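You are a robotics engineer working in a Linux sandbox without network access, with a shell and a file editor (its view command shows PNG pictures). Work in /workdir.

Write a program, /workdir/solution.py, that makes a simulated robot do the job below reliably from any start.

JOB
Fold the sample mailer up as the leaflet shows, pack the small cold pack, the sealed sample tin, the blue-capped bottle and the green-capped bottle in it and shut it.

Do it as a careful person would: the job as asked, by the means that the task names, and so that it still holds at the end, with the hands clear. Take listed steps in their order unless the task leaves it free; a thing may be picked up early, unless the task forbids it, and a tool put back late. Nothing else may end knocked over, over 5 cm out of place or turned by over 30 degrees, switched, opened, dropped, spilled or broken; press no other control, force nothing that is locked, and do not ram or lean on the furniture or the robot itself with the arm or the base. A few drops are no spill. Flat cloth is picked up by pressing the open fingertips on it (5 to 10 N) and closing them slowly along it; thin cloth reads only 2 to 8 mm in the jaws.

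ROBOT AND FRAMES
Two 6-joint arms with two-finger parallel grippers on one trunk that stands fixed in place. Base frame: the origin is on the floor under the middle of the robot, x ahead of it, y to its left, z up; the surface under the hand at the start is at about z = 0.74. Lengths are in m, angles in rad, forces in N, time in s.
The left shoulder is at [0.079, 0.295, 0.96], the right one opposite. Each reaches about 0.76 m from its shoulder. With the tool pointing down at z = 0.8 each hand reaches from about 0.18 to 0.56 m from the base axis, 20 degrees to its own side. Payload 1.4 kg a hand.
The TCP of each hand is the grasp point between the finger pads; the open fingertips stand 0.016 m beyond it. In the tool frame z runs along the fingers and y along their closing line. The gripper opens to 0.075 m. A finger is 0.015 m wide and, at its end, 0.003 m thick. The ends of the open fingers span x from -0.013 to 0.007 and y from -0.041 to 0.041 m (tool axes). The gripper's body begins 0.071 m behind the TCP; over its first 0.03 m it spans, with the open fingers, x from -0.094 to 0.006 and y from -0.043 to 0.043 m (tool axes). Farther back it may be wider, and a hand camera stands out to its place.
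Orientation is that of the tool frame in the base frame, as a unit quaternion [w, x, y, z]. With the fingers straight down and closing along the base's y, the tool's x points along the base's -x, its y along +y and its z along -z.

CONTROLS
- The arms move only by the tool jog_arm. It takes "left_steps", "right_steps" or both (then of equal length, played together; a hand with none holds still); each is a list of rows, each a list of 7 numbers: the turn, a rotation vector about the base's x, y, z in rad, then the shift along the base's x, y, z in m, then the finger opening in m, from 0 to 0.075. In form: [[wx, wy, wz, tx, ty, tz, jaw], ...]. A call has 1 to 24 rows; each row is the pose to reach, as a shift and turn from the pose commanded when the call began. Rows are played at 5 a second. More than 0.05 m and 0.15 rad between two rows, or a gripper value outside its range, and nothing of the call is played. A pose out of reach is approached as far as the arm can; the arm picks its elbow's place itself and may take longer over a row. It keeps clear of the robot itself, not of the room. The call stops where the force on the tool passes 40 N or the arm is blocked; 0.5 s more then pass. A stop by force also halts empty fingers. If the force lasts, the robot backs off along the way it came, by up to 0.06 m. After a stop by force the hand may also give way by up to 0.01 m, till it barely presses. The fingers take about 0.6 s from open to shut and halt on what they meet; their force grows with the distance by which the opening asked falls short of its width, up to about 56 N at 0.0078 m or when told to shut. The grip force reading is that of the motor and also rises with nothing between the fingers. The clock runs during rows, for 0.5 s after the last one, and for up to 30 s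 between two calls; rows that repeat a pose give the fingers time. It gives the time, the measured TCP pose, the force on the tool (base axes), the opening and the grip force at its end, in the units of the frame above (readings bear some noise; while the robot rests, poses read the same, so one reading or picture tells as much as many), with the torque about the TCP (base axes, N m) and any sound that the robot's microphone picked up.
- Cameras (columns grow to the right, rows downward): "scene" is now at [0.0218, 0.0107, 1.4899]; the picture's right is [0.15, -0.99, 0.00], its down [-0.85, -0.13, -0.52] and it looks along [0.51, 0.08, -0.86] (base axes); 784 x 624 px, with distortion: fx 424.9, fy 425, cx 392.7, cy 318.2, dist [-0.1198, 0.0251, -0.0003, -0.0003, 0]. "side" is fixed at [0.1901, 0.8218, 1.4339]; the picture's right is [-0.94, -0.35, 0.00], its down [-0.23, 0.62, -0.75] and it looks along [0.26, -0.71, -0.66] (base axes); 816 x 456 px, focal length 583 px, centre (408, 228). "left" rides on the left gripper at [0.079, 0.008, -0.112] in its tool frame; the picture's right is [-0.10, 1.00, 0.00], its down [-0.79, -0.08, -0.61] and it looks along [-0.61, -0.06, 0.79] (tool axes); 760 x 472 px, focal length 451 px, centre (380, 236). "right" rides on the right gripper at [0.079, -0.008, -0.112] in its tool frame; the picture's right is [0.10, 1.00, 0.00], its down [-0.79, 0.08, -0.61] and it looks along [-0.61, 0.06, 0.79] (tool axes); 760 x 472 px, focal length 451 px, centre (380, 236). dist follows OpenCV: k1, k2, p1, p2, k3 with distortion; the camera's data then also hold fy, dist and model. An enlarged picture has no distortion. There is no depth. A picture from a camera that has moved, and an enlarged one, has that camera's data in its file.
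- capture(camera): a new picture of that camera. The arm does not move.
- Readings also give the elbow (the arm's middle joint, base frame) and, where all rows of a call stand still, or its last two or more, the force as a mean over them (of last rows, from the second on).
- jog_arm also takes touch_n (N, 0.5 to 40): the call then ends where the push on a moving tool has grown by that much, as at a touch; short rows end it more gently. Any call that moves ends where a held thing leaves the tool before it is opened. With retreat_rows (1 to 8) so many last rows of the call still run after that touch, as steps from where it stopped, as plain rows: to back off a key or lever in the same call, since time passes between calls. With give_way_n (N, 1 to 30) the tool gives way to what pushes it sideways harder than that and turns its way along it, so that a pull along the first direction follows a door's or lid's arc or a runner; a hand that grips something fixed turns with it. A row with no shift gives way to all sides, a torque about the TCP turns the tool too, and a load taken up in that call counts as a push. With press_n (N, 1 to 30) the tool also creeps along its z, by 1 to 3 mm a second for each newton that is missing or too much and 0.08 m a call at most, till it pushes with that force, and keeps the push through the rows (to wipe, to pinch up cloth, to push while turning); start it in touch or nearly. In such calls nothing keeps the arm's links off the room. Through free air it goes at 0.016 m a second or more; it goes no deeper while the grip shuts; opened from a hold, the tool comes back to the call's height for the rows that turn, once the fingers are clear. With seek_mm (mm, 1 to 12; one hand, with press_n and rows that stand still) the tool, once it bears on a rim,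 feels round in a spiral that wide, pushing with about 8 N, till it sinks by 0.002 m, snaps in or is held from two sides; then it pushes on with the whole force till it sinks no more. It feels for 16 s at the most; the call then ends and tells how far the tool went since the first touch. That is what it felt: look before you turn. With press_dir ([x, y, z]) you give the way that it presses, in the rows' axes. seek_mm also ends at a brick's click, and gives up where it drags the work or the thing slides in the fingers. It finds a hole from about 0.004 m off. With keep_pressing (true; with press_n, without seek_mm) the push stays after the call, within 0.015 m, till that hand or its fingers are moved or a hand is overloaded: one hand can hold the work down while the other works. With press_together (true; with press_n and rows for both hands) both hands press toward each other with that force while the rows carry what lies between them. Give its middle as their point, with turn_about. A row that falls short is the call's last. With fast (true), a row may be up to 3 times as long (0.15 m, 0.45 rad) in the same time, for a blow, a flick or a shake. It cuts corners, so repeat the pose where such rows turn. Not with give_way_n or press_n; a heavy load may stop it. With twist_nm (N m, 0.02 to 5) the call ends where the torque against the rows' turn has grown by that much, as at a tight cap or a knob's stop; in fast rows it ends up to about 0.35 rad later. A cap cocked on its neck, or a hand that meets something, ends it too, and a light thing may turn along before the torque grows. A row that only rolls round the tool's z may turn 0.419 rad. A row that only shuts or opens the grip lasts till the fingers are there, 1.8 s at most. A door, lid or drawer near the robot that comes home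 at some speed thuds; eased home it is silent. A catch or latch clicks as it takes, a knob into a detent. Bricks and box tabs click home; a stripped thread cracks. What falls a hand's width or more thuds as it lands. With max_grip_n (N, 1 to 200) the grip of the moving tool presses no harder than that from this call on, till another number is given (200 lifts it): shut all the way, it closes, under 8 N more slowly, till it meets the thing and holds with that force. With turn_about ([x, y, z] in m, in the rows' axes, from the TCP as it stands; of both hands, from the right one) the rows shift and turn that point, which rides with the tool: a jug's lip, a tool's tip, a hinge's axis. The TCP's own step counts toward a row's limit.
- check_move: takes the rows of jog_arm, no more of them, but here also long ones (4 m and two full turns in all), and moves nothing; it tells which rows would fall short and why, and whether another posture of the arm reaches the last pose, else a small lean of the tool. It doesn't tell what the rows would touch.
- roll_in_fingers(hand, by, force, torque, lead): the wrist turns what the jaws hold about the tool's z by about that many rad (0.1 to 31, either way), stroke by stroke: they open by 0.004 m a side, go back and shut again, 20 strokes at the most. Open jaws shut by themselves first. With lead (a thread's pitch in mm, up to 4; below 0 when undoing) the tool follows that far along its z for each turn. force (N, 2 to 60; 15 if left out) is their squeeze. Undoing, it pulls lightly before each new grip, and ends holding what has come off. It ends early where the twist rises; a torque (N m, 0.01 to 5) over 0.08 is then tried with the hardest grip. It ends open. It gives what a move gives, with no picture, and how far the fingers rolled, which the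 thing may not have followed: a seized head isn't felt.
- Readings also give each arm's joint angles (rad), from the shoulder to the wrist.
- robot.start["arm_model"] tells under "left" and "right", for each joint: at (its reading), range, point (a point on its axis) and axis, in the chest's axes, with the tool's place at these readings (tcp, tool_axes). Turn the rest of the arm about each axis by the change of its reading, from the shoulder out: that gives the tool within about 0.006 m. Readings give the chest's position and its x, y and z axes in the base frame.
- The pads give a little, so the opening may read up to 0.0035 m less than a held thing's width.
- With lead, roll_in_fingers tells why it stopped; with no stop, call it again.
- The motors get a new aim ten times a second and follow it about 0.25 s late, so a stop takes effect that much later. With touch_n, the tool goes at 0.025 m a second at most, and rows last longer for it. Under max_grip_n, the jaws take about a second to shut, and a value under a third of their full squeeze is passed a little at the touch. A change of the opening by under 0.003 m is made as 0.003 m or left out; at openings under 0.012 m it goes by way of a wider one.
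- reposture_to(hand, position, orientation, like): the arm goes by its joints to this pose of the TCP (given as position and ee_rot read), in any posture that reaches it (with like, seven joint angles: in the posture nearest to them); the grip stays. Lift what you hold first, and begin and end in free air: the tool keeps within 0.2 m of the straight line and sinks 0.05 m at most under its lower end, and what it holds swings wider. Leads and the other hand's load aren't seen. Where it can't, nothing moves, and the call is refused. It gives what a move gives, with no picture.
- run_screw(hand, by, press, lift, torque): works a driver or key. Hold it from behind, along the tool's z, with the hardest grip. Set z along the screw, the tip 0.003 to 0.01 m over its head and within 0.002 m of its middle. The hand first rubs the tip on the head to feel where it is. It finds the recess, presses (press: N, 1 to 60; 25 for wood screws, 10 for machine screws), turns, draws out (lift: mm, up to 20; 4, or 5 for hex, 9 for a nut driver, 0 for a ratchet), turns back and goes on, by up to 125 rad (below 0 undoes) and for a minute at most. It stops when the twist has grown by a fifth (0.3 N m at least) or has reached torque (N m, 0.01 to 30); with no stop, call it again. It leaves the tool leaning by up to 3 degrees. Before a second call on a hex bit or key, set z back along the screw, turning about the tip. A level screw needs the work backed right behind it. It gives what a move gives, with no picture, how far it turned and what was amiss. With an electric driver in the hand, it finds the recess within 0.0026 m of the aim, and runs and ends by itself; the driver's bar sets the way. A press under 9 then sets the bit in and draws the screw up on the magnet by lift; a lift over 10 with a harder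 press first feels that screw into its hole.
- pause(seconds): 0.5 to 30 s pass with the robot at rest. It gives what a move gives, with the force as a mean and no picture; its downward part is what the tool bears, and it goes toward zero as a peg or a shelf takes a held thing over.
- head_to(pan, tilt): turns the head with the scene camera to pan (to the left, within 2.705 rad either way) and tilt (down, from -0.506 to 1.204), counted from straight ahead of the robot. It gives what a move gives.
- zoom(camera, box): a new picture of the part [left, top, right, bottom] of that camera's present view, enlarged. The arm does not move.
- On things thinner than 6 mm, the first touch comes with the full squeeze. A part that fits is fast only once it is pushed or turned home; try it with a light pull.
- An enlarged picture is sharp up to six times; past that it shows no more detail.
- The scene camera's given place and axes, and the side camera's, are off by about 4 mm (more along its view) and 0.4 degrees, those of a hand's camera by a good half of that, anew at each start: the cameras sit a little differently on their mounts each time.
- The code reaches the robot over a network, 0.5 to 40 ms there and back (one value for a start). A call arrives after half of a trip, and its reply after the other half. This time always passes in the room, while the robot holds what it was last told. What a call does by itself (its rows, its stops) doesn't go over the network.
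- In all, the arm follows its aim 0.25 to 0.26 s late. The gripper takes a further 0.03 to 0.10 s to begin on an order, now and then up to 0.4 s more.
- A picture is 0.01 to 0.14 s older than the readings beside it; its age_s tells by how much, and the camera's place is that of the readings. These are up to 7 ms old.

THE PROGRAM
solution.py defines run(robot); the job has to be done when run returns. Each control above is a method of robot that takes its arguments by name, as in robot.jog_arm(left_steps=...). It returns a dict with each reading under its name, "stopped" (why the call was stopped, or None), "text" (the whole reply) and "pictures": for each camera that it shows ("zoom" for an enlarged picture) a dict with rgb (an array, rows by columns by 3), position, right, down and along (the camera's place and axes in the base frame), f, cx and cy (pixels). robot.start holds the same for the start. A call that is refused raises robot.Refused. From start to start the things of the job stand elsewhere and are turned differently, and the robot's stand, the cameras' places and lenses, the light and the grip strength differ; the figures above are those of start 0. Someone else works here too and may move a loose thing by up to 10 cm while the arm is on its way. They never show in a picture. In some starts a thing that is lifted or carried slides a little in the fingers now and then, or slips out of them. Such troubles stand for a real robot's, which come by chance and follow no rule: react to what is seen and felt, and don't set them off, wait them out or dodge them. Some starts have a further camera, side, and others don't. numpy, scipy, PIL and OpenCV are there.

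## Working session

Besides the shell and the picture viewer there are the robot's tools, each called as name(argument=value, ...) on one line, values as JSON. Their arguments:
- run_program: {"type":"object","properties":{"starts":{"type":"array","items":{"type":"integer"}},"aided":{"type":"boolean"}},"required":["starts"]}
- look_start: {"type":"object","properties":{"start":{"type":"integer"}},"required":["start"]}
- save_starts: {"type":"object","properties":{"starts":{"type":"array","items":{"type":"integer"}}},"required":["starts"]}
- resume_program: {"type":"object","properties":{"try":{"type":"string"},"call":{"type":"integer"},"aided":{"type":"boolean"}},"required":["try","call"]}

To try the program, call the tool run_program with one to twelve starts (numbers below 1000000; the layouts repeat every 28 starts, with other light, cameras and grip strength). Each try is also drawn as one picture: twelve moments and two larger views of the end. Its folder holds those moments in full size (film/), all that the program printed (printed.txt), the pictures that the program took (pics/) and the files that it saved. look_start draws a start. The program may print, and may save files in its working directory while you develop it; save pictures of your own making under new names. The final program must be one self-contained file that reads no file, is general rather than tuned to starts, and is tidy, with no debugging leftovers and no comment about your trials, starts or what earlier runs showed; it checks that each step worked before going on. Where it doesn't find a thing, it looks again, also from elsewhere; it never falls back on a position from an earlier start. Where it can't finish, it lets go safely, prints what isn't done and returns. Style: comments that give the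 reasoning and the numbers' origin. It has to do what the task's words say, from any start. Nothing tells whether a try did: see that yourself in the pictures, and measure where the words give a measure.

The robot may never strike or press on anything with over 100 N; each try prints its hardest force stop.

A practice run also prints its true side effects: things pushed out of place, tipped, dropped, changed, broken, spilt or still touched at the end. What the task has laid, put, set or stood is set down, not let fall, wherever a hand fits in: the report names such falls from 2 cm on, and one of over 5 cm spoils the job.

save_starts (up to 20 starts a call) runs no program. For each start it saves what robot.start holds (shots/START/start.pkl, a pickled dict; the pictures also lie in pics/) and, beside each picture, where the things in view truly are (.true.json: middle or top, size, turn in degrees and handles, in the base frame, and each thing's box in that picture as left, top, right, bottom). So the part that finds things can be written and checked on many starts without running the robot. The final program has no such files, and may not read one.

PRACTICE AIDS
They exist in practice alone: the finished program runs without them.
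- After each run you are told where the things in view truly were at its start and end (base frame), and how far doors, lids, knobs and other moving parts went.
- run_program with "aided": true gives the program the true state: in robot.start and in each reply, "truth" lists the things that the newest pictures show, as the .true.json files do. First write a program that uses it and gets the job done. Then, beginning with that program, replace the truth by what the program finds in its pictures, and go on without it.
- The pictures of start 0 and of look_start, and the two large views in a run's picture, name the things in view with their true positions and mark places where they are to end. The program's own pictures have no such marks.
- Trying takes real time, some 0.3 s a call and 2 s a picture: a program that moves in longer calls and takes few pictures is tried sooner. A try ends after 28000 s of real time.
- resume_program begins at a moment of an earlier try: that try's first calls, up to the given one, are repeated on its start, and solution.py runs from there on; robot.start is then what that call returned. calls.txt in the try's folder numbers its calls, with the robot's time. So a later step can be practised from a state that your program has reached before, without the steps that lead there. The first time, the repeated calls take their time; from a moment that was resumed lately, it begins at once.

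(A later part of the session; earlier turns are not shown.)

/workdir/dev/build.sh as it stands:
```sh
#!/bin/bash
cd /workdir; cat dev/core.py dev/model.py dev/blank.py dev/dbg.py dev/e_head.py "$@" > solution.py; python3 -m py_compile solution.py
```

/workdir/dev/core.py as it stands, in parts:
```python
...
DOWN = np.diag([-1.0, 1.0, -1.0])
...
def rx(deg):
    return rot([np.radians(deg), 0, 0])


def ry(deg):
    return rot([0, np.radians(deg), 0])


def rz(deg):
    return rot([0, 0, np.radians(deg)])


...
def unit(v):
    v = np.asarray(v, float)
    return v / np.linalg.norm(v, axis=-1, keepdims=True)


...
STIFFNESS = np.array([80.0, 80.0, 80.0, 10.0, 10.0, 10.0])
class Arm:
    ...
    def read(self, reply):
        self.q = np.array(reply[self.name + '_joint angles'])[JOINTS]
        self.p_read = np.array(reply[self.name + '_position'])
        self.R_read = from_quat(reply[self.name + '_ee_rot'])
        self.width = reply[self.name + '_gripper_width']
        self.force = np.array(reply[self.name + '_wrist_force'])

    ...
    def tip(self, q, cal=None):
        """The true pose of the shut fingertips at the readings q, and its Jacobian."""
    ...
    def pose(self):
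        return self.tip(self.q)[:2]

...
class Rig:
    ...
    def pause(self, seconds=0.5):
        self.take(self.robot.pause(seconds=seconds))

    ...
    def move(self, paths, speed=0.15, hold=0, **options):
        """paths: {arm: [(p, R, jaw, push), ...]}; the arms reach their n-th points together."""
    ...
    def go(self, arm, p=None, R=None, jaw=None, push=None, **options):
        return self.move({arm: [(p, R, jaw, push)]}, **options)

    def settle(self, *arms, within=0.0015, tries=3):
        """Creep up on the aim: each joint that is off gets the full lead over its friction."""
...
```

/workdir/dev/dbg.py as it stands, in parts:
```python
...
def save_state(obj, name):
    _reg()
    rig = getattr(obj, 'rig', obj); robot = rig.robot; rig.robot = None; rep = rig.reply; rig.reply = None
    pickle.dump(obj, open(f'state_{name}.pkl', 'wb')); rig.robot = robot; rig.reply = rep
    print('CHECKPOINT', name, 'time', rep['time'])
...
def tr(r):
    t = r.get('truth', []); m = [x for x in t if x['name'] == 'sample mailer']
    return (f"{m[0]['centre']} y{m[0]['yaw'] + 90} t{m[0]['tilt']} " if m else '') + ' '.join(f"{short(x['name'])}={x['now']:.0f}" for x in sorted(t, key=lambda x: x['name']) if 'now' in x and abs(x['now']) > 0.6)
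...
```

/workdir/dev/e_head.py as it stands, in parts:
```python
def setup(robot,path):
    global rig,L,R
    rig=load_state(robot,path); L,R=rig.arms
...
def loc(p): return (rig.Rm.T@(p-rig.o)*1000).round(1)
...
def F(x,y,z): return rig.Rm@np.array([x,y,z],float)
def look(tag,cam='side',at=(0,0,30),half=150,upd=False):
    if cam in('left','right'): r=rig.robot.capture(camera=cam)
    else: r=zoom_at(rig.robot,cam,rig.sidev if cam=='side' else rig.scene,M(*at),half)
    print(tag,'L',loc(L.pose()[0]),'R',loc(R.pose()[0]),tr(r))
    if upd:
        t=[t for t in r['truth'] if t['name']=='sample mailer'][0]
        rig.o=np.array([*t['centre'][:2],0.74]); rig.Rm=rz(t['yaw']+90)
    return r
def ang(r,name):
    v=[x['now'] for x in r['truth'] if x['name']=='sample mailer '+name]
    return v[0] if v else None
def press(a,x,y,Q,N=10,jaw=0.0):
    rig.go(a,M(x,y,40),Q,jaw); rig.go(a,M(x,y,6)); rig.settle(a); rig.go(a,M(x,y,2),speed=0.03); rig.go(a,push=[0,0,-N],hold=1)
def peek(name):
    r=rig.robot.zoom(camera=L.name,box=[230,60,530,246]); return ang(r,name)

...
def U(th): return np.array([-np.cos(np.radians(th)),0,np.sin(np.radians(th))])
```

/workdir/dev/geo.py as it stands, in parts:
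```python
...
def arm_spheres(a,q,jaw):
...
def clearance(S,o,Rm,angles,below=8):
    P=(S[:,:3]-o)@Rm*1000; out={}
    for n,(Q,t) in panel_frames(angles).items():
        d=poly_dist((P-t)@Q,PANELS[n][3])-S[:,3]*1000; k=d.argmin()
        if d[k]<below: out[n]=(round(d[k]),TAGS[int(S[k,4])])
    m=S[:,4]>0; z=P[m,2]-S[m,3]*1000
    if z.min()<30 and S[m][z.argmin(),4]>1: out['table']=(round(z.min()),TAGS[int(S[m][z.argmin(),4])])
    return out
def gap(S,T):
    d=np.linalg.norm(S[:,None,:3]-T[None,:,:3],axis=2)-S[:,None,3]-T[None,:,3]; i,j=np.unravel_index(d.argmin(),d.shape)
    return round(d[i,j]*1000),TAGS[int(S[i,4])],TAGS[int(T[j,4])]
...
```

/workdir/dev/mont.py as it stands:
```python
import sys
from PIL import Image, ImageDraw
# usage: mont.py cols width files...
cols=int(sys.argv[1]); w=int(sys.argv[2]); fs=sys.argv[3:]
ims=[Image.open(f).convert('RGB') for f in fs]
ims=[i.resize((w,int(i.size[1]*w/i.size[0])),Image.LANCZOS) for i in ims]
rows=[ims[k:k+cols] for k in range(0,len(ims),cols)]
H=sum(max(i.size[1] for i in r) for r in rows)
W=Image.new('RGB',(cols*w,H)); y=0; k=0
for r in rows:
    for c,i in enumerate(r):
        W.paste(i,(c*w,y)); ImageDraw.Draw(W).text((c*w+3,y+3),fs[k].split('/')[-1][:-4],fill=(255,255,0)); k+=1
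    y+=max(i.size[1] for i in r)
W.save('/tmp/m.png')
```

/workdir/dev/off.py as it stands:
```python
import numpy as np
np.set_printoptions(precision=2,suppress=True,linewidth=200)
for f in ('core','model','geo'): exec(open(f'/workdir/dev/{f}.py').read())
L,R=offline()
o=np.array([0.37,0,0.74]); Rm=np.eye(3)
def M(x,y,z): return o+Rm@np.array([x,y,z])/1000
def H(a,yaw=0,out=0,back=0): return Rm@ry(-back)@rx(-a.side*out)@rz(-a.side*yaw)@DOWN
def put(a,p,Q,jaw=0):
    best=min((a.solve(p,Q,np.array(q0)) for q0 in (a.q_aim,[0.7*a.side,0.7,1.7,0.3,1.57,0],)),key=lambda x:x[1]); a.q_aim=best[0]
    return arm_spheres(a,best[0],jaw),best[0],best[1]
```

resume_program(try="runs/014_start0", call=80, aided=true)

```text
start 0: the program ran to its end; ended at 112 s after 6 calls; force stops 0; side effects: none; picture: runs/017_start0/film.png
truly, at the start (base frame, m): sample mailer middle [0.434, 0.024, 0.741], turned -102.0 degrees; small cold pack middle [0.553, -0.292, 0.749], turned -42.0 degrees; sample mailer inside top [0.438, 0.023, 0.743], turned -102.0 degrees; sealed sample tin middle [0.346, -0.294, 0.751], turned 144.0 degrees; blue-capped bottle middle [0.389, 0.423, 0.753], turned -12.0 degrees; green-capped bottle middle [0.626, 0.329, 0.753], turned -111.0 degrees; sample mailer right front ear middle [0.324, -0.079, 0.741], turned to -0.0 degrees (shut 90.0, open 0.0); sample mailer left front ear middle [0.377, 0.163, 0.741], turned to -0.0 degrees (shut 90.0, open 0.0); sample mailer right outer wall middle [0.405, -0.109, 0.741], turned to -0.0 degrees (shut 90.0, open 0.0); sample mailer right wall top middle [0.397, -0.144, 0.741], turned to 0.0 degrees (shut 90.0, open 0.0); sample mailer right inner wall middle [0.39, -0.179, 0.741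], turned to 0.0 degrees (shut 90.0, open 0.0); sample mailer front wall middle [0.35, 0.042, 0.741], turned to 0.0 degrees (shut 90.0, open 0.0); sample mailer left wall top middle [0.47, 0.192, 0.741], turned to 0.0 degrees (shut 90.0, open 0.0); sample mailer left outer wall middle [0.463, 0.157, 0.741], turned to -0.0 degrees (shut 90.0, open 0.0); sample mailer left inner wall middle [0.478, 0.226, 0.741], turned to 0.0 degrees (shut 90.0, open 0.0); sample mailer right back ear middle [0.49, -0.115, 0.741], turned to 0.0 degrees (shut 90.0, open 0.0)
truly, at the end (base frame, m): sample mailer middle [0.367, 0.002, 0.741], turned -92.0 degrees; small cold pack middle [0.553, -0.292, 0.749], turned -42.0 degrees; sample mailer inside top [0.371, 0.002, 0.743], turned -92.0 degrees; sealed sample tin middle [0.346, -0.294, 0.751], turned 144.0 degrees; blue-capped bottle middle [0.389, 0.423, 0.753], turned -12.0 degrees; green-capped bottle middle [0.626, 0.329, 0.753], turned -111.0 degrees; sample mailer right front ear middle [0.277, -0.118, 0.742], turned to 0.0 degrees (shut 90.0, open 0.0); sample mailer front wall middle [0.281, 0.006, 0.742], turned to 0.2 degrees (shut 90.0, open 0.0); sample mailer right outer wall middle [0.361, -0.134, 0.741], turned to -0.0 degrees (shut 90.0, open 0.0); sample mailer right wall top middle [0.36, -0.17, 0.742], turned to 0.4 degrees (shut 90.0, open 0.0); sample mailer right inner wall middle [0.358, -0.205, 0.742], turned to -0.0 degrees (shut 90.0, open 0.0); sample mailer left inner wall middle [0.376, 0.209, 0.742], turned to 0.0 degrees (shut 90.0, open 0.0); sample mailer right back ear middle [0.447, -0.125, 0.742], turned to 0.0 degrees (shut 90.0, open 0.0); sample mailer left wall top middle [0.374, 0.174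, 0.742], turned to 0.3 degrees (shut 90.0, open 0.0); sample mailer left front ear middle [0.287, 0.129, 0.742], turned to 0.1 degrees (shut 90.0, open 0.0); sample mailer back wall middle [0.454, -0.002, 0.742], turned to 0.0 degrees (shut 90.0, open 0.0)
truly, parts that move: sample mailer right front ear turns from 90 (shut) to 0 (open) degrees: -0 at the start, -0 to -0 on the way, 0 at the end; sample mailer left front ear turns from 90 (shut) to 0 (open) degrees: -0 at the start, -0 to 0.1 on the way, 0.1 at the end; sample mailer right outer wall turns from 90 (shut) to 0 (open) degrees: -0 at the start, -0 to 0.1 on the way, -0 at the end; sample mailer right wall top turns from 90 (shut) to 0 (open) degrees: 0 at the start, 0 to 0.4 on the way, 0.4 at the end; sample mailer right inner wall turns from 90 (shut) to 0 (open) degrees: 0 at the start, 0 to 0 on the way, -0 at the end; sample mailer front wall turns from 90 (shut) to 0 (open) degrees: 0 at the start, 0 to 0.2 on the way, 0.2 at the end; sample mailer left wall top turns from 90 (shut) to 0 (open) degrees: 0 at the start, 0 to 0.3 on the way, 0.3 at the end; sample mailer left outer wall turns from 90 (shut) to 0 (open) degrees: -0 at the start, -0 to -0 on the way, -0 at the end
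dragged L [-71.7 109.2  43.1] R [ -16.4 -152.5   41.8] [0.367, 0.002, 0.741] y-2.0 t0 
  reply: right hand out of reach, approached as far as the arm can: row 8 (row 8: the arm would meet the robot's body; short by 0.018 m and 0.105 rad)
  stopped: [(array([ 1.25,  0.15,  2.57, -0.06,  2.14, -0.37]), array([ 0.6, -2.9,  0.7]))]
FAILED the arm was stopped
```

```bash
cd /workdir && ls shots/*/pics/000_side.png | tr '\n' ' '; python3 dev/mont.py 2 784 $(ls shots/{12,13,9,6,8}/pics/000_side.png 2>/dev/null | head -3) runs/017_start0/film/11*.png
```

```text
shots/0/pics/000_side.png shots/1/pics/000_side.png shots/10/pics/000_side.png shots/11/pics/000_side.png shots/12/pics/000_side.png shots/13/pics/000_side.png shots/2/pics/000_side.png shots/3/pics/000_side.png shots/4/pics/000_side.png shots/5/pics/000_side.png shots/6/pics/000_side.png shots/7/pics/000_side.png shots/8/pics/000_side.png shots/9/pics/000_side.png 
```

View /tmp/m.png

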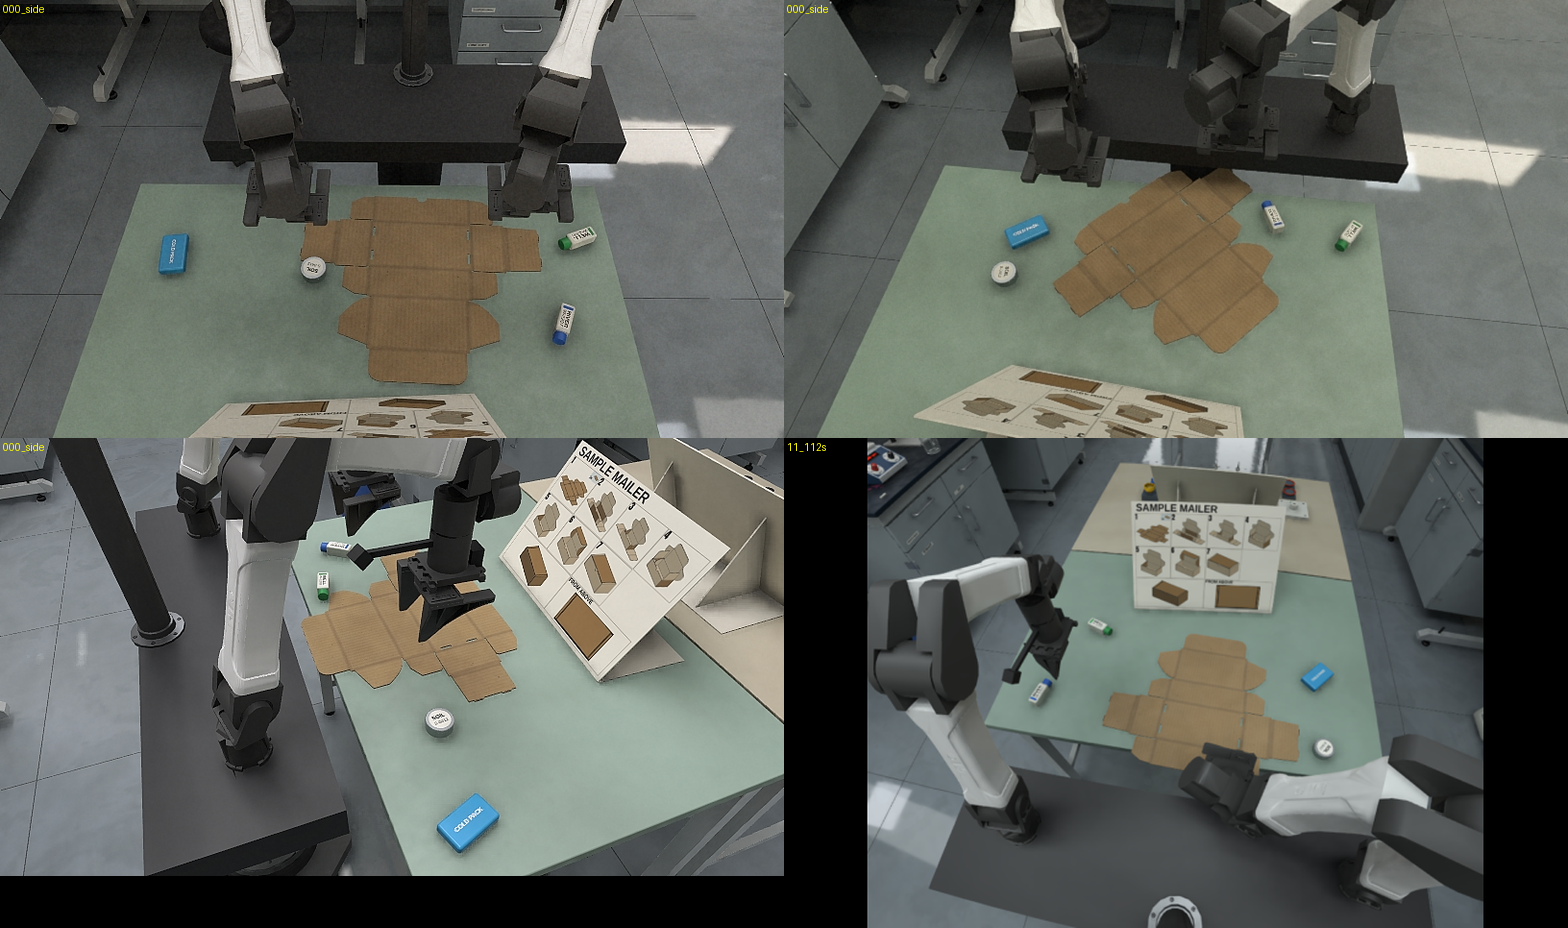

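```bash
cd /workdir
cat >> dev/geo.py <<'E'
def beam(S):
    d=np.hypot(np.maximum(S[:,0]-0.153,0),np.maximum(np.abs(S[:,2]-0.862)-0.031,0))-S[:,3]; return round(d.min()*1000)
E
cat >> dev/off.py <<'E'
def pushed(a,q,f,jaw): return arm_spheres(a,q+a.tip(q)[2][:3].T@np.array(f,float)/STIFFNESS,jaw)
E
cat > /tmp/t.py <<'E'
exec(open('/workdir/dev/off.py').read())
print('beam at the stop',beam(arm_spheres(R,np.array([1.25,0.15,2.57,-0.06,2.14,-0.37]),0.06)))
for x0 in (0.33,0.36,0.41,0.51):
  o=np.array([x0,0,0.74])
  for ro,rb,Y in ((35,0,-50),(40,15,-50)):
    SR,qr,mr=put(R,M(0,Y,3),H(R,90,ro,rb)); SRp=pushed(R,qr,[0,0,-12],0)
    for out in (0,15):
        S,q,m=put(L,M(-119+19,65,5),H(L,90,out,12),0.04); S2,q2,m2=put(L,M(-54-10,65,38),H(L,90,out,15),0.04)
        print(x0,ro,rb,out,round(mr*1000),round(m*1000),'beam',beam(S),gap(S,SR),gap(pushed(L,q,[7,0,-2],0.04),SRp),gap(S2,SRp),clearance(SR,o,Rm,{'front wall':75}))
E
python3 /tmp/t.py
```

```text
beam at the stop -7
0.33 35 0 0 0 0 beam 16 (40, 'body', 'body') (-4, 'finger', 'body') (11, 'finger', 'body') {'base': (-3, 'tip')}
0.33 35 0 15 0 0 beam 12 (43, 'finger', 'body') (27, 'finger', 'body') (41, 'finger', 'body') {'base': (-3, 'tip')}
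0.33 40 15 0 0 0 beam 16 (12, 'body', 'body') (13, 'finger', 'body') (27, 'finger', 'body') {'base': (-3, 'tip')}
0.33 40 15 15 0 0 beam 12 (25, 'finger', 'body') (43, 'finger', 'body') (56, 'finger', 'body') {'base': (-3, 'tip')}
0.36 35 0 0 0 0 beam 45 (40, 'body', 'body') (-6, 'finger', 'body') (11, 'finger', 'body') {'base': (-3, 'tip')}
0.36 35 0 15 0 0 beam 42 (43, 'finger', 'body') (28, 'finger', 'body') (41, 'finger', 'body') {'base': (-3, 'tip')}
0.36 40 15 0 0 0 beam 45 (12, 'body', 'body') (12, 'finger', 'body') (26, 'finger', 'body') {'base': (-3, 'tip')}
0.36 40 15 15 0 0 beam 42 (25, 'finger', 'body') (41, 'finger', 'body') (56, 'finger', 'body') {'base': (-3, 'tip')}
0.41 35 0 0 0 0 beam 94 (40, 'body', 'body') (-2, 'finger', 'body') (13, 'finger', 'body') {'base': (-3, 'tip')}
0.41 35 0 15 0 0 beam 92 (43, 'finger', 'body') (30, 'finger', 'body') (44, 'finger', 'body') {'base': (-3, 'tip')}
0.41 40 15 0 0 0 beam 94 (12, 'body', 'body') (12, 'finger', 'body') (26, 'finger', 'body') {'base': (-3, 'tip')}
0.41 40 15 15 0 0 beam 92 (25, 'finger', 'body') (40, 'finger', 'body') (56, 'finger', 'body') {'base': (-3, 'tip')}
0.51 35 0 0 0 0 beam 182 (40, 'body', 'body') (8, 'finger', 'body') (23, 'finger', 'body') {'base': (-3, 'tip')}
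0.51 35 0 15 0 0 beam 180 (43, 'finger', 'body') (41, 'finger', 'body') (52, 'finger', 'body') {'base': (-3, 'tip')}
0.51 40 15 0 0 0 beam 182 (12, 'body', 'body') (13, 'finger', 'body') (31, 'finger', 'body') {'base': (-3, 'tip')}
0.51 40 15 15 0 0 beam 180 (25, 'finger', 'body') (46, 'finger', 'body') (61, 'finger', 'body') {'base': (-3, 'tip')}
```

```bash
cd /workdir && cat > dev/x.py <<'E'
@guard
def run(robot):
    setup(robot,'/workdir/runs/014_start0/state_drag.pkl')
    press(R,5,-55,H(R,90,38,8),10)
    f,dn,jaw=5,2,0.04
    Q=H(L,90,18,13); n=F(-1,0,0)
    oy=np.array([0.005,np.sign(Q[:,1]@n)*jaw/2,0]); off=Q@oy
    P=lambda r,z: M(-54-r,70,z)-off
    def fin():
        p=loc(L.pose()[0]+L.pose()[1]@oy); return np.array([-54-p[0],p[2]]).round(1)
    rig.go(L,P(80,40),Q,jaw); rig.go(L,P(71,5)); rig.settle(L)
    rig.go(L,P(70,-1),speed=0.02,hold=1); log=[fin()]
    rig.go(L,P(64,-1),push=-2*n+[0,0,-dn],speed=0.02,hold=1); log.append(fin())
    rig.go(L,P(62,0),push=-f*n+[0,0,-dn],speed=0.005,hold=2); log+=[fin(),peek('front wall')]
    for z in (3,7,12,20,30):
        rig.go(L,P(np.sqrt(62*62-z*z),z),push=-f*n*(1-z/60),speed=0.015); log+=[fin(),peek('front wall')]
    print(*log)
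    if log[-1]<15: return
    rig.move({L:[(P(60*np.cos(t),60*np.sin(t)),) for t in np.radians([45,60,75])]},speed=0.04)
    look('arc',at=(-50,50,30),half=110)
    hinge=np.array([-54,65,1.5]); gam=18
    P=lambda th,r=38: (M(*(hinge+r*U(th))),H(L,90,gam,90-th))
    rig.go(L,*P(77),speed=0.04); rig.go(L,jaw=0,hold=2)
    rig.go(R,M(5,-55,4)); rig.go(R,M(5,-60,40)); rig.go(R,[0.36,-0.33,0.88],DOWN)
    look('pinched',at=(-50,50,30),half=110,upd=True); print(L.width)
    save_state(rig,'pinch')
    now=77
    for th,wait in ((77,0),(90,0),(90,10),(105,0),(115,0),(115,10),(125,0)):
        rig.move({L:[(*P(t),0,[0,0,-1]) for t in np.linspace(now,th,6)]},hold=2)
        if wait: rig.pause(wait)
        a1=peek('front wall')
        rig.move({L:[(*P(t),0) for t in np.linspace(th,th-22,3)]}); rig.go(L,jaw=0.04,hold=2)
        a2=peek('front wall'); rig.pause(3)
        a3=ang(look('free',at=(-50,50,30),half=110,upd=True),'front wall'); print('==',th,wait,a1,a2,a3)
        now=a3; rig.go(L,*P(now)); rig.go(L,jaw=0,hold=2)
E
dev/build.sh dev/x.py
```

```text
(no output)
```

resume_program(try="runs/014_start0", call=80, aided=true)

```text
start 0: the program ran to its end; ended at 121 s after 24 calls; force stops 0; side effects: ml box is still touched; picture: runs/018_start0/film.png
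truly, at the start (base frame, m): sample mailer middle [0.434, 0.024, 0.741], turned -102.0 degrees; small cold pack middle [0.553, -0.292, 0.749], turned -42.0 degrees; sample mailer inside top [0.438, 0.023, 0.743], turned -102.0 degrees; sealed sample tin middle [0.346, -0.294, 0.751], turned 144.0 degrees; blue-capped bottle middle [0.389, 0.423, 0.753], turned -12.0 degrees; green-capped bottle middle [0.626, 0.329, 0.753], turned -111.0 degrees; sample mailer right front ear middle [0.324, -0.079, 0.741], turned to -0.0 degrees (shut 90.0, open 0.0); sample mailer left front ear middle [0.377, 0.163, 0.741], turned to -0.0 degrees (shut 90.0, open 0.0); sample mailer right outer wall middle [0.405, -0.109, 0.741], turned to -0.0 degrees (shut 90.0, open 0.0); sample mailer right wall top middle [0.397, -0.144, 0.741], turned to 0.0 degrees (shut 90.0, open 0.0); sample mailer right inner wall middle [0.39, -0.179, 0.741], turned to 0.0 degrees (shut 90.0, open 0.0); sample mailer front wall middle [0.35, 0.042, 0.741], turned to 0.0 degrees (shut 90.0, open 0.0); sample mailer left wall top middle [0.47, 0.192, 0.741], turned to 0.0 degrees (shut 90.0, open 0.0); sample mailer left outer wall middle [0.463, 0.157, 0.741], turned to -0.0 degrees (shut 90.0, open 0.0); sample mailer left inner wall middle [0.478, 0.226, 0.741], turned to 0.0 degrees (shut 90.0, open 0.0); sample mailer right back ear middle [0.49, -0.115, 0.741], turned to 0.0 degrees (shut 90.0, open 0.0)
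truly, at the end (base frame, m): sample mailer middle [0.417, 0.013, 0.741], turned -104.0 degrees; small cold pack middle [0.553, -0.292, 0.749], turned -42.0 degrees; sample mailer inside top [0.421, 0.012, 0.743], turned -104.0 degrees; sealed sample tin middle [0.346, -0.294, 0.751], turned 144.0 degrees; blue-capped bottle middle [0.389, 0.423, 0.753], turned -12.0 degrees; green-capped bottle middle [0.626, 0.329, 0.753], turned -111.0 degrees; sample mailer right outer wall middle [0.384, -0.12, 0.742], turned to 0.1 degrees (shut 90.0, open 0.0); sample mailer front wall middle [0.333, 0.033, 0.742], turned to 0.0 degrees (shut 90.0, open 0.0); sample mailer left front ear middle [0.364, 0.153, 0.742], turned to 0.0 degrees (shut 90.0, open 0.0); sample mailer right back ear middle [0.47, -0.128, 0.742], turned to 0.0 degrees (shut 90.0, open 0.0); sample mailer back wall middle [0.501, -0.008, 0.742], turned to 0.0 degrees (shut 90.0, open 0.0); sample mailer right front ear middle [0.305, -0.087, 0.742], turned to 0.0 degrees (shut 90.0, open 0.0); sample mailer right wall top middle [0.376, -0.154, 0.742], turned to -0.0 degrees (shut 90.0, open 0.0); sample mailer left outer wall middle [0.449, 0.145, 0.742], turned to 0.1 degrees (shut 90.0, open 0.0); sample mailer right inner wall middle [0.367, -0.189, 0.742], turned to -0.0 degrees (shut 90.0, open 0.0); sample mailer left wall top middle [0.458, 0.179, 0.742], turned to -0.0 degrees (shut 90.0, open 0.0)
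truly, parts that move: sample mailer right front ear turns from 90 (shut) to 0 (open) degrees: -0 at the start, -0 to -0 on the way, 0 at the end; sample mailer left front ear turns from 90 (shut) to 0 (open) degrees: -0 at the start, -0 to -0 on the way, 0 at the end; sample mailer right outer wall turns from 90 (shut) to 0 (open) degrees: -0 at the start, -0 to 0.2 on the way, 0.1 at the end; sample mailer right wall top turns from 90 (shut) to 0 (open) degrees: 0 at the start, 0 to 0 on the way, -0 at the end; sample mailer right inner wall turns from 90 (shut) to 0 (open) degrees: 0 at the start, 0 to 0 on the way, -0 at the end; sample mailer front wall turns from 90 (shut) to 0 (open) degrees: 0 at the start, 0 to 0.3 on the way, 0 at the end; sample mailer left wall top turns from 90 (shut) to 0 (open) degrees: 0 at the start, 0 to 0 on the way, -0 at the end; sample mailer left outer wall turns from 90 (shut) to 0 (open) degrees: -0 at the start, -0 to 0.1 on the way, 0.1 at the end
[69.  -0.4] [68.5 -1.1] [57.2 -0. ] 0.0 [24.5 20.6] 0.0 [21.2 24.5] 0.0 [22.6 27.9] 0.0 [27.7 32.4] 0.0 [28.9 40.1] 0.0
```

```bash
cd /workdir && cat > dev/x.py <<'E'
def trial(f,back,out,jaw,dn=2):
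    Q=H(L,90,out,back); n=F(-1,0,0)
    oy=np.array([0.005*np.sign(out),np.sign(Q[:,1]@n)*jaw/2,0]); off=Q@oy
    P=lambda r,z: M(-54-r,82,z)-off
    def fin():
        p=loc(L.pose()[0]+L.pose()[1]@oy); return np.array([-54-p[0],p[2]]).round(1)
    rig.go(L,P(80,40),Q,jaw); rig.go(L,P(70,5)); rig.settle(L)
    rig.go(L,P(69,-1),speed=0.02,hold=1)
    rig.go(L,P(64,-1),push=-2*n+[0,0,-dn],speed=0.02,hold=1)
    hold=(None,None,None,0.4*f*n+[0,0,-15])
    rig.move({L:[(P(62,-1),None,None,-f*n*k/4+[0,0,-dn]) for k in (2,3,4)],R:[(None,None,None,[0,0,-15]),hold]},speed=0.005,hold=2); log=[fin()]
    r0=max(fin()[0],55)
    for z in (-1,1,3,6,10,16):
        rig.move({L:[(P(np.sqrt(r0*r0-z*z),z),None,None,-f*n)],R:[hold]},speed=0.008,hold=1); log+=[fin()]
        if z in (1,6,16): log.append(peek('front wall'))
        if log[-1 if z not in (1,6,16) else -2][0]<45: break
    print(f,back,out,jaw,*log)
    rig.move({L:[(P(62,25),),(P(85,30),)],R:[(None,None,None,[0,0,-10])]})
    r=robot_.zoom(camera='side',box=[380,120,560,220]); print('   ',tr(r))
    t=[t for t in r['truth'] if t['name']=='sample mailer'][0]
    rig.o=np.array([*t['centre'][:2],0.74]); rig.Rm=rz(t['yaw']+90)
    return ang(r,'front wall')
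@guard
def run(robot):
    global robot_; robot_=robot
    setup(robot,'/workdir/runs/014_start0/state_drag.pkl')
    press(R,10,-60,H(R,90,40,10),10)
    for v in ((5,13,0,.04),(8,13,0,.04),(8,7,0,.04),(8,20,0,.03),(12,13,0,.04),(12,7,0,.04),(8,13,10,.04)):
        if trial(*v)>5: break
E
dev/build.sh dev/x.py
```

```text
(no output)
```

resume_program(try="runs/014_start0", call=80, aided=true)

```text
start 0: the program ran to its end; ended at 150 s after 48 calls; force stops 1, the hardest at 40 N; side effects: none; picture: runs/019_start0/film.png
truly, at the start (base frame, m): sample mailer middle [0.434, 0.024, 0.741], turned -102.0 degrees; small cold pack middle [0.553, -0.292, 0.749], turned -42.0 degrees; sample mailer inside top [0.438, 0.023, 0.743], turned -102.0 degrees; sealed sample tin middle [0.346, -0.294, 0.751], turned 144.0 degrees; blue-capped bottle middle [0.389, 0.423, 0.753], turned -12.0 degrees; green-capped bottle middle [0.626, 0.329, 0.753], turned -111.0 degrees; sample mailer right front ear middle [0.324, -0.079, 0.741], turned to -0.0 degrees (shut 90.0, open 0.0); sample mailer left front ear middle [0.377, 0.163, 0.741], turned to -0.0 degrees (shut 90.0, open 0.0); sample mailer right outer wall middle [0.405, -0.109, 0.741], turned to -0.0 degrees (shut 90.0, open 0.0); sample mailer right wall top middle [0.397, -0.144, 0.741], turned to 0.0 degrees (shut 90.0, open 0.0); sample mailer right inner wall middle [0.39, -0.179, 0.741], turned to 0.0 degrees (shut 90.0, open 0.0); sample mailer front wall middle [0.35, 0.042, 0.741], turned to 0.0 degrees (shut 90.0, open 0.0); sample mailer left wall top middle [0.47, 0.192, 0.741], turned to 0.0 degrees (shut 90.0, open 0.0); sample mailer left outer wall middle [0.463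, 0.157, 0.741], turned to -0.0 degrees (shut 90.0, open 0.0); sample mailer left inner wall middle [0.478, 0.226, 0.741], turned to 0.0 degrees (shut 90.0, open 0.0); sample mailer right back ear middle [0.49, -0.115, 0.741], turned to 0.0 degrees (shut 90.0, open 0.0)
truly, at the end (base frame, m): sample mailer middle [0.437, 0.008, 0.742], turned -116.0 degrees; small cold pack middle [0.553, -0.292, 0.749], turned -42.0 degrees; sample mailer inside top [0.441, 0.007, 0.743], turned -116.0 degrees; sealed sample tin middle [0.346, -0.294, 0.751], turned 144.0 degrees; blue-capped bottle middle [0.389, 0.423, 0.753], turned -12.0 degrees; green-capped bottle middle [0.626, 0.329, 0.753], turned -111.0 degrees; sample mailer left front ear middle [0.414, 0.157, 0.742], turned to 0.0 degrees (shut 90.0, open 0.0); sample mailer right outer wall middle [0.378, -0.114, 0.742], turned to 0.3 degrees (shut 90.0, open 0.0); sample mailer front wall middle [0.359, 0.046, 0.742], turned to 0.0 degrees (shut 90.0, open 0.0); sample mailer right back ear middle [0.46, -0.14, 0.742], turned to 0.1 degrees (shut 90.0, open 0.0); sample mailer back wall middle [0.515, -0.029, 0.742], turned to 0.0 degrees (shut 90.0, open 0.0); sample mailer right wall top middle [0.363, -0.146, 0.742], turned to -0.1 degrees (shut 90.0, open 0.0); sample mailer right front ear middle [0.307, -0.066, 0.742], turned to 0.5 degrees (shut 90.0, open 0.0); sample mailer left outer wall middle [0.496, 0.131, 0.742], turned to 0.2 degrees (shut 90.0, open 0.0); sample mailer right inner wall middle [0.347, -0.178, 0.742], turned to -0.0 degrees (shut 90.0, open 0.0); sample mailer left wall top middle [0.512, 0.163, 0.742], turned to -0.0 degrees (shut 90.0, open 0.0)
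truly, parts that move: sample mailer right front ear turns from 90 (shut) to 0 (open) degrees: -0 at the start, -0 to 0.5 on the way, 0.5 at the end; sample mailer left front ear turns from 90 (shut) to 0 (open) degrees: -0 at the start, -0 to -0 on the way, 0 at the end; sample mailer right outer wall turns from 90 (shut) to 0 (open) degrees: -0 at the start, -0 to 0.3 on the way, 0.3 at the end; sample mailer right wall top turns from 90 (shut) to 0 (open) degrees: 0 at the start, -0.1 to 0 on the way, -0.1 at the end; sample mailer right inner wall turns from 90 (shut) to 0 (open) degrees: 0 at the start, 0 to 0 on the way, -0 at the end; sample mailer front wall turns from 90 (shut) to 0 (open) degrees: 0 at the start, 0 to 4.6 on the way, 0 at the end; sample mailer left wall top turns from 90 (shut) to 0 (open) degrees: 0 at the start, 0 to 0 on the way, -0 at the end; sample mailer left outer wall turns from 90 (shut) to 0 (open) degrees: -0 at the start, -0 to 0.3 on the way, 0.2 at the end
5 13 0 0.04 [60.  -0.9] [58.3 -0.6] [56.4 -0.1] 0.4 [56.2  1.8] [56.  5.] 4.6 [26.5 22.6]
    [0.416, 0.013, 0.741] y-13.0 t0 
8 13 0 0.04 [51.6  0.3] [-3.2 18.8]
    [0.426, 0.011, 0.741] y-20.0 t0 
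8 7 0 0.04 [51.8 -0.6] [-13.2  18.4]
    [0.436, 0.008, 0.741] y-26.0 t0 
  reply: stopped in row 3 (left hand): the force on the tool passed its limit at 40 N (the readings are from after the stop); the commanded pose is now the measured one
  stopped: [(array([ 0.62,  0.49,  2.28,  0.1 ,  1.64, -1.44]), array([-0.8, -0.6,  1.1]))]
FAILED the arm was stopped
```

```bash
cd /workdir && tail -4 runs/019_start0/calls.txt; python3 dev/mont.py 2 700 runs/019_start0/film/1[01]_*.png; cat > /tmp/t.py <<'E'
exec(open('/workdir/dev/off.py').read())
for q in ([0.62,0.49,2.28,0.1,1.64,-1.44],[0.87,0.73,1.81,0.75,1.74,-1.04]):
    p,Q,J=L.tip(np.array(q)); print(p.round(3),np.linalg.svd(J)[1]); print(np.linalg.inv(J.T)[:3].round(1))
E
python3 /tmp/t.py
```

```text
125 147.5 s jog_arm
126 148.4 s jog_arm
127 149.3 s jog_arm
128 150.4 s jog_arm
[0.38 0.14 0.74] [1.85 1.44 1.02 0.21 0.19 0.17]
[[-1.9  2.  -3.6  1.5 -0.5 -1.8]
 [-2.6 -1.4  2.7 -1.4 -0.7 -2.5]
 [-0.  -3.5 -0.4  3.9  0.  -0. ]]
[0.32 0.1  0.75] [1.83 1.42 1.02 0.26 0.25 0.14]
[[-2.   1.7 -3.4  1.3  0.3 -2.1]
 [-1.7 -2.2  4.3 -2.4  0.3 -1.7]
 [ 0.  -2.5 -0.4  3.   0.  -0. ]]
```

View /tmp/m.png

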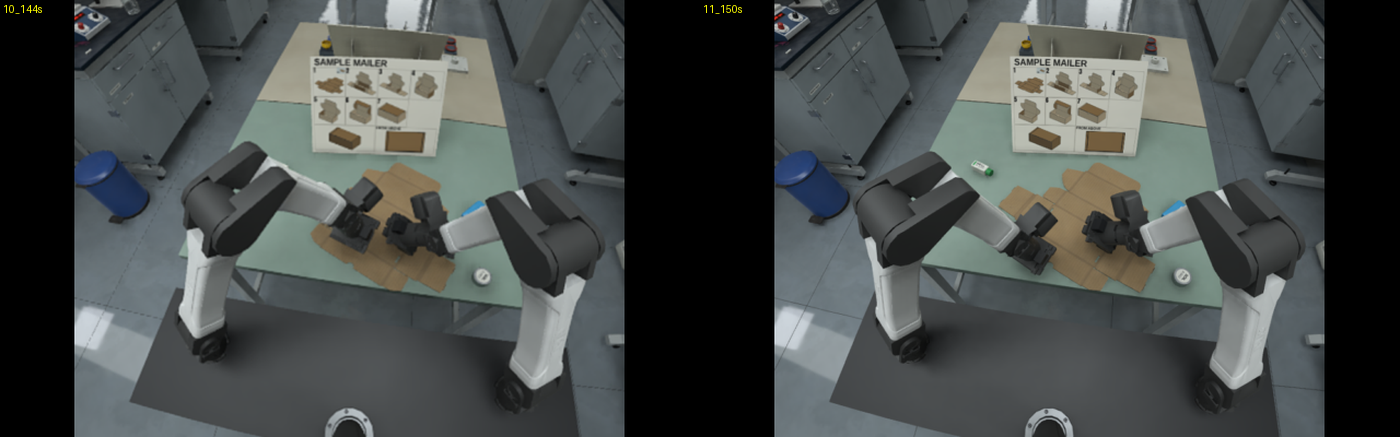

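```bash
cd /workdir
cat >> dev/e_head.py <<'E'
def drag(o1,Rm1,N=4):
    pts={a:np.array([0,a.side*0.135,0.002]) for a in rig.arms}; Q={a:ry(-15)@rx(-a.side*20)@rz(-a.side*60)@DOWN for a in rig.arms}
    p0={a:rig.o+rig.Rm@pts[a] for a in rig.arms}; p1={a:o1+Rm1@pts[a] for a in rig.arms}
    rig.move({a:[(p0[a]+[0,0,.04],Q[a],0),(p0[a]+[0,0,.008],)] for a in rig.arms}); rig.settle(L,R,within=0.003)
    rig.move({a:[(p0[a],),(None,None,None,[0,0,-N])] for a in rig.arms},speed=0.012,hold=1)
    f={a:(N+2)*unit(p1[a]-p0[a])*min(1,np.linalg.norm(p1[a]-p0[a])/0.004)+[0,0,-N] for a in rig.arms}
    rig.move({a:[(None,None,None,f[a]),(p1[a],None,None,f[a]),(None,None,None,f[a]),(None,None,None,f[a]),(None,None,None,[0,0,-N]),(p1[a]+[0,0,.002],),(p1[a]+[0,0,.04],)] for a in rig.arms},speed=0.05)
def press(a,x,y,Q,N=10,jaw=0.0):
    rig.go(a,M(x,y,40),Q,jaw); rig.go(a,M(x,y,10)); rig.settle(a); rig.go(a,M(x,y,2),speed=0.012); rig.go(a,push=[0,0,-N],hold=1)
def tq(a): return rig.Rm.T@np.array(rig.reply[a.name+'_torque']),rig.Rm.T@a.force
E
cat > dev/x.py <<'E'
@guard
def run(robot):
    setup(robot,'/workdir/runs/014_start0/state_drag.pkl')
    drag(np.array([0.372,0,0.74]),np.eye(3)); look('dragged','scene',half=200,upd=True)
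    rig.go(L,M(-60,150,60))
    press(R,0,-55,H(R,90,38,8),15)
    f,jaw=4,0.04
    Q=H(L,90,15,20); n=F(-1,0,0)
    oy=np.array([0.0,np.sign(Q[:,1]@n)*jaw/2,0]); off=Q@oy
    P=lambda r,z: M(-54-r,70,z)-off
    def fin():
        p=loc(L.pose()[0]+L.pose()[1]@oy); return np.array([-54-p[0],p[2]]).round(1)
    rig.go(L,P(80,40),Q,jaw); rig.go(L,P(72,-6),speed=0.05); rig.settle(L)
    rig.go(L,P(62,-6),push=-f*n,speed=0.02,hold=1); log=[fin(),peek('front wall')]
    for t in np.radians((5,10,20,30,45,60,75)):
        rig.go(L,P(65*np.cos(t)-3,65*np.sin(t)-6),push=-f*n,speed=0.02,hold=2); print(round(np.degrees(t)),fin(),*tq(L),peek('front wall'))
    look('arc',at=(-50,50,30),half=110)
    hinge=np.array([-54,65,1.5]); gam=15
    P=lambda th,r=38: (M(*(hinge+r*U(th))),H(L,90,gam,90-th))
    rig.go(L,*P(75),speed=0.04); rig.go(L,jaw=0,hold=2)
    rig.go(R,M(0,-55,4)); rig.go(R,M(0,-60,40)); rig.go(R,[0.36,-0.33,0.88],DOWN)
    look('pinched',at=(-50,50,30),half=110,upd=True); print(L.width)
    save_state(rig,'pinch')
    now=75
    for th,wait in ((75,0),(90,0),(90,10),(105,0),(115,0),(115,10),(125,0)):
        rig.move({L:[(*P(t),0,[0,0,-3]) for t in np.linspace(now,th,6)]},hold=3); t1=tq(L)
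        if wait: rig.pause(wait)
        a1=peek('front wall')
        rig.move({L:[(*P(t),0) for t in np.linspace(th,th-22,3)]}); rig.go(L,jaw=0.04,hold=2)
        a2=peek('front wall'); rig.pause(3)
        a3=ang(look('free',at=(-50,50,30),half=110,upd=True),'front wall'); print('==',th,wait,a1,a2,a3,*t1)
        now=a3; rig.go(L,*P(now)); rig.go(L,jaw=0,hold=2)
E
dev/build.sh dev/x.py
```

```text
(no output)
```

resume_program(try="runs/014_start0", call=80, aided=true)

```text
start 0: the program ran to its end; ended at 152 s after 45 calls; force stops 0; side effects: none; picture: runs/020_start0/film.png
truly, at the start (base frame, m): sample mailer middle [0.434, 0.024, 0.741], turned -102.0 degrees; small cold pack middle [0.553, -0.292, 0.749], turned -42.0 degrees; sample mailer inside top [0.438, 0.023, 0.743], turned -102.0 degrees; sealed sample tin middle [0.346, -0.294, 0.751], turned 144.0 degrees; blue-capped bottle middle [0.389, 0.423, 0.753], turned -12.0 degrees; green-capped bottle middle [0.626, 0.329, 0.753], turned -111.0 degrees; sample mailer right front ear middle [0.324, -0.079, 0.741], turned to -0.0 degrees (shut 90.0, open 0.0); sample mailer left front ear middle [0.377, 0.163, 0.741], turned to -0.0 degrees (shut 90.0, open 0.0); sample mailer right outer wall middle [0.405, -0.109, 0.741], turned to -0.0 degrees (shut 90.0, open 0.0); sample mailer right wall top middle [0.397, -0.144, 0.741], turned to 0.0 degrees (shut 90.0, open 0.0); sample mailer right inner wall middle [0.39, -0.179, 0.741], turned to 0.0 degrees (shut 90.0, open 0.0); sample mailer front wall middle [0.35, 0.042, 0.741], turned to 0.0 degrees (shut 90.0, open 0.0); sample mailer left wall top middle [0.47, 0.192, 0.741], turned to 0.0 degrees (shut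 90.0, open 0.0); sample mailer left outer wall middle [0.463, 0.157, 0.741], turned to -0.0 degrees (shut 90.0, open 0.0); sample mailer left inner wall middle [0.478, 0.226, 0.741], turned to 0.0 degrees (shut 90.0, open 0.0); sample mailer right back ear middle [0.49, -0.115, 0.741], turned to 0.0 degrees (shut 90.0, open 0.0)
truly, at the end (base frame, m): sample mailer middle [0.382, 0.003, 0.741], turned -94.0 degrees; small cold pack middle [0.553, -0.292, 0.749], turned -42.0 degrees; sample mailer inside top [0.386, 0.002, 0.743], turned -94.0 degrees; sealed sample tin middle [0.346, -0.294, 0.751], turned 144.0 degrees; blue-capped bottle middle [0.389, 0.423, 0.753], turned -12.0 degrees; green-capped bottle middle [0.626, 0.329, 0.753], turned -111.0 degrees; sample mailer left front ear middle [0.306, 0.133, 0.742], turned to 0.0 degrees (shut 90.0, open 0.0); sample mailer front wall middle [0.296, 0.009, 0.742], turned to 0.0 degrees (shut 90.0, open 0.0); sample mailer left outer wall middle [0.392, 0.138, 0.742], turned to 0.1 degrees (shut 90.0, open 0.0); sample mailer left wall top middle [0.395, 0.174, 0.742], turned to 0.3 degrees (shut 90.0, open 0.0); sample mailer left inner wall middle [0.398, 0.209, 0.742], turned to 0.0 degrees (shut 90.0, open 0.0); sample mailer left back ear middle [0.476, 0.12, 0.742], turned to 0.2 degrees (shut 90.0, open 0.0); sample mailer back wall middle [0.468, -0.004, 0.742], turned to 0.0 degrees (shut 90.0, open 0.0); sample mailer right inner wall middle [0.366, -0.204, 0.742], turned to 0.0 degrees (shut 90.0, open 0.0); sample mailer right front ear middle [0.288, -0.114, 0.742], turned to 0.0 degrees (shut 90.0, open 0.0); sample mailer right wall top middle [0.369, -0.169, 0.742], turned to 0.3 degrees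 (shut 90.0, open 0.0)
truly, parts that move: sample mailer right front ear turns from 90 (shut) to 0 (open) degrees: -0 at the start, -0 to -0 on the way, 0 at the end; sample mailer left front ear turns from 90 (shut) to 0 (open) degrees: -0 at the start, -0 to -0 on the way, 0 at the end; sample mailer right outer wall turns from 90 (shut) to 0 (open) degrees: -0 at the start, -0 to 0.1 on the way, 0 at the end; sample mailer right wall top turns from 90 (shut) to 0 (open) degrees: 0 at the start, 0 to 0.3 on the way, 0.3 at the end; sample mailer right inner wall turns from 90 (shut) to 0 (open) degrees: 0 at the start, 0 to 0 on the way, 0 at the end; sample mailer front wall turns from 90 (shut) to 0 (open) degrees: 0 at the start, 0 to 9.4 on the way, 0 at the end; sample mailer left wall top turns from 90 (shut) to 0 (open) degrees: 0 at the start, 0 to 0.3 on the way, 0.3 at the end; sample mailer left outer wall turns from 90 (shut) to 0 (open) degrees: -0 at the start, -0 to 0.1 on the way, 0.1 at the end
dragged L [-61.8 110.6  43.2] R [  -5.6 -149.8   43. ] [0.376, 0.001, 0.742] y-2.0 t0 
5 [57.2  0.6] [-0.0793 -0.0228  0.02  ] [-3.154   1.4908 -4.4   ] 5.7
10 [56.7  5.5] [-0.0689 -0.0324 -0.01  ] [-2.5159  0.4124 -4.    ] 9.4
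20 [39.  29.1] [-0.0035  0.0999  0.04  ] [-1.1923 -0.2418 -1.1   ] 0.0
30 [29.1 39.7] [-0.0431  0.0885  0.02  ] [-0.9134  0.3683 -1.5   ] 0.0
45 [17.8 53.4] [-0.0093 -0.0203  0.04  ] [ 0.1929  0.2069 -1.5   ] 0.0
60 [ 2.5 64.6] [ 0.0203 -0.0093  0.06  ] [-0.0546 -1.3027 -0.9   ] 0.0
75 [-12.7  69.1] [-0.0072 -0.0803  0.01  ] [-2.1371  1.026   0.4   ] 0.0
arc L [-23.4  63.3  77.9] R [  3.4 -52.3   4.5] [0.382, 0.003, 0.741] y-4.0 t0 
pinched L [-60.9  62.1  39.6] R [  -3.6 -332.2  140. ] [0.382, 0.003, 0.741] y-4.0 t0 
0.0
CHECKPOINT pinch time 142.2
free L [-77.6  64.7  30.8] R [   2.7 -334.5  139.8] [0.382, 0.003, 0.741] y-4.0 t0 
== 75 0 0.0 0.0 0.0 [ 0.0014 -0.02    0.04  ] [-0.9885  1.2341  0.5   ]
  miss left 0.016 [ 1.24  1.04  2.63 -1.48  2.51 -1.1 ]
  miss left 0.023 [ 1.28  1.09  2.58 -1.48  2.6  -1.11]
  miss left 0.031 [ 1.3   1.13  2.52 -1.48  2.68 -1.12]
  reply: left hand out of reach, approached as far as the arm can: row 3 (row 3: the arm would meet the robot's body; short by 0.004 m and 0.105 rad)
  stopped: [(array([ 1.04,  0.5 ,  2.7 , -0.76,  2.05, -0.94]), array([1.2, 0. , 1.7]))]
FAILED the arm was stopped
```

```bash
cd /workdir && python3 - <<'E'
s=open('dev/x.py').read()
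s=s.replace("press(R,0,-55,H(R,90,38,8),15)","press(R,-5,-55,H(R,90,38,8),18)").replace("f,jaw=4,0.04","f,jaw=5,0.04").replace("Q=H(L,90,15,20)","Q=H(L,90,15,33)")
s=s.replace("""rig.go(L,P(72,-6),speed=0.05); rig.settle(L)
    rig.go(L,P(62,-6),push=-f*n,speed=0.02,hold=1)""","""rig.go(L,P(80,-20),speed=0.05); rig.settle(L)
    rig.go(L,P(52,-20),speed=0.02,hold=1)""")
s=s.replace("""rig.go(L,P(65*np.cos(t)-3,65*np.sin(t)-6),push=-f*n,speed=0.02,hold=2)""","""rig.go(L,P(65*np.cos(t)-13,65*np.sin(t)-20),push=F(np.sin(t)*3+2,0,3*np.cos(t)),speed=0.02,hold=2)""")
s=s.replace("(5,10,20,30,45,60,75)","(3,6,10,15,20,30,45,60)").replace("rig.go(L,*P(75),speed=0.04)","rig.go(L,*P(60),speed=0.04)").replace("now=75","now=60").replace("((75,0),","((60,0),(75,0),")
s=s.replace("    look('arc'","    if peek('front wall')<30: return\n    look('arc'").replace("M(0,-55,4)); rig.go(R,M(0,-60,40))","M(-5,-55,4)); rig.go(R,M(0,-60,40))").replace("[0,0,-3]) for t","[0,0,-5]) for t")
open('dev/x.py','w').write(s)
E
dev/build.sh dev/x.py
```

```text
(no output)
```

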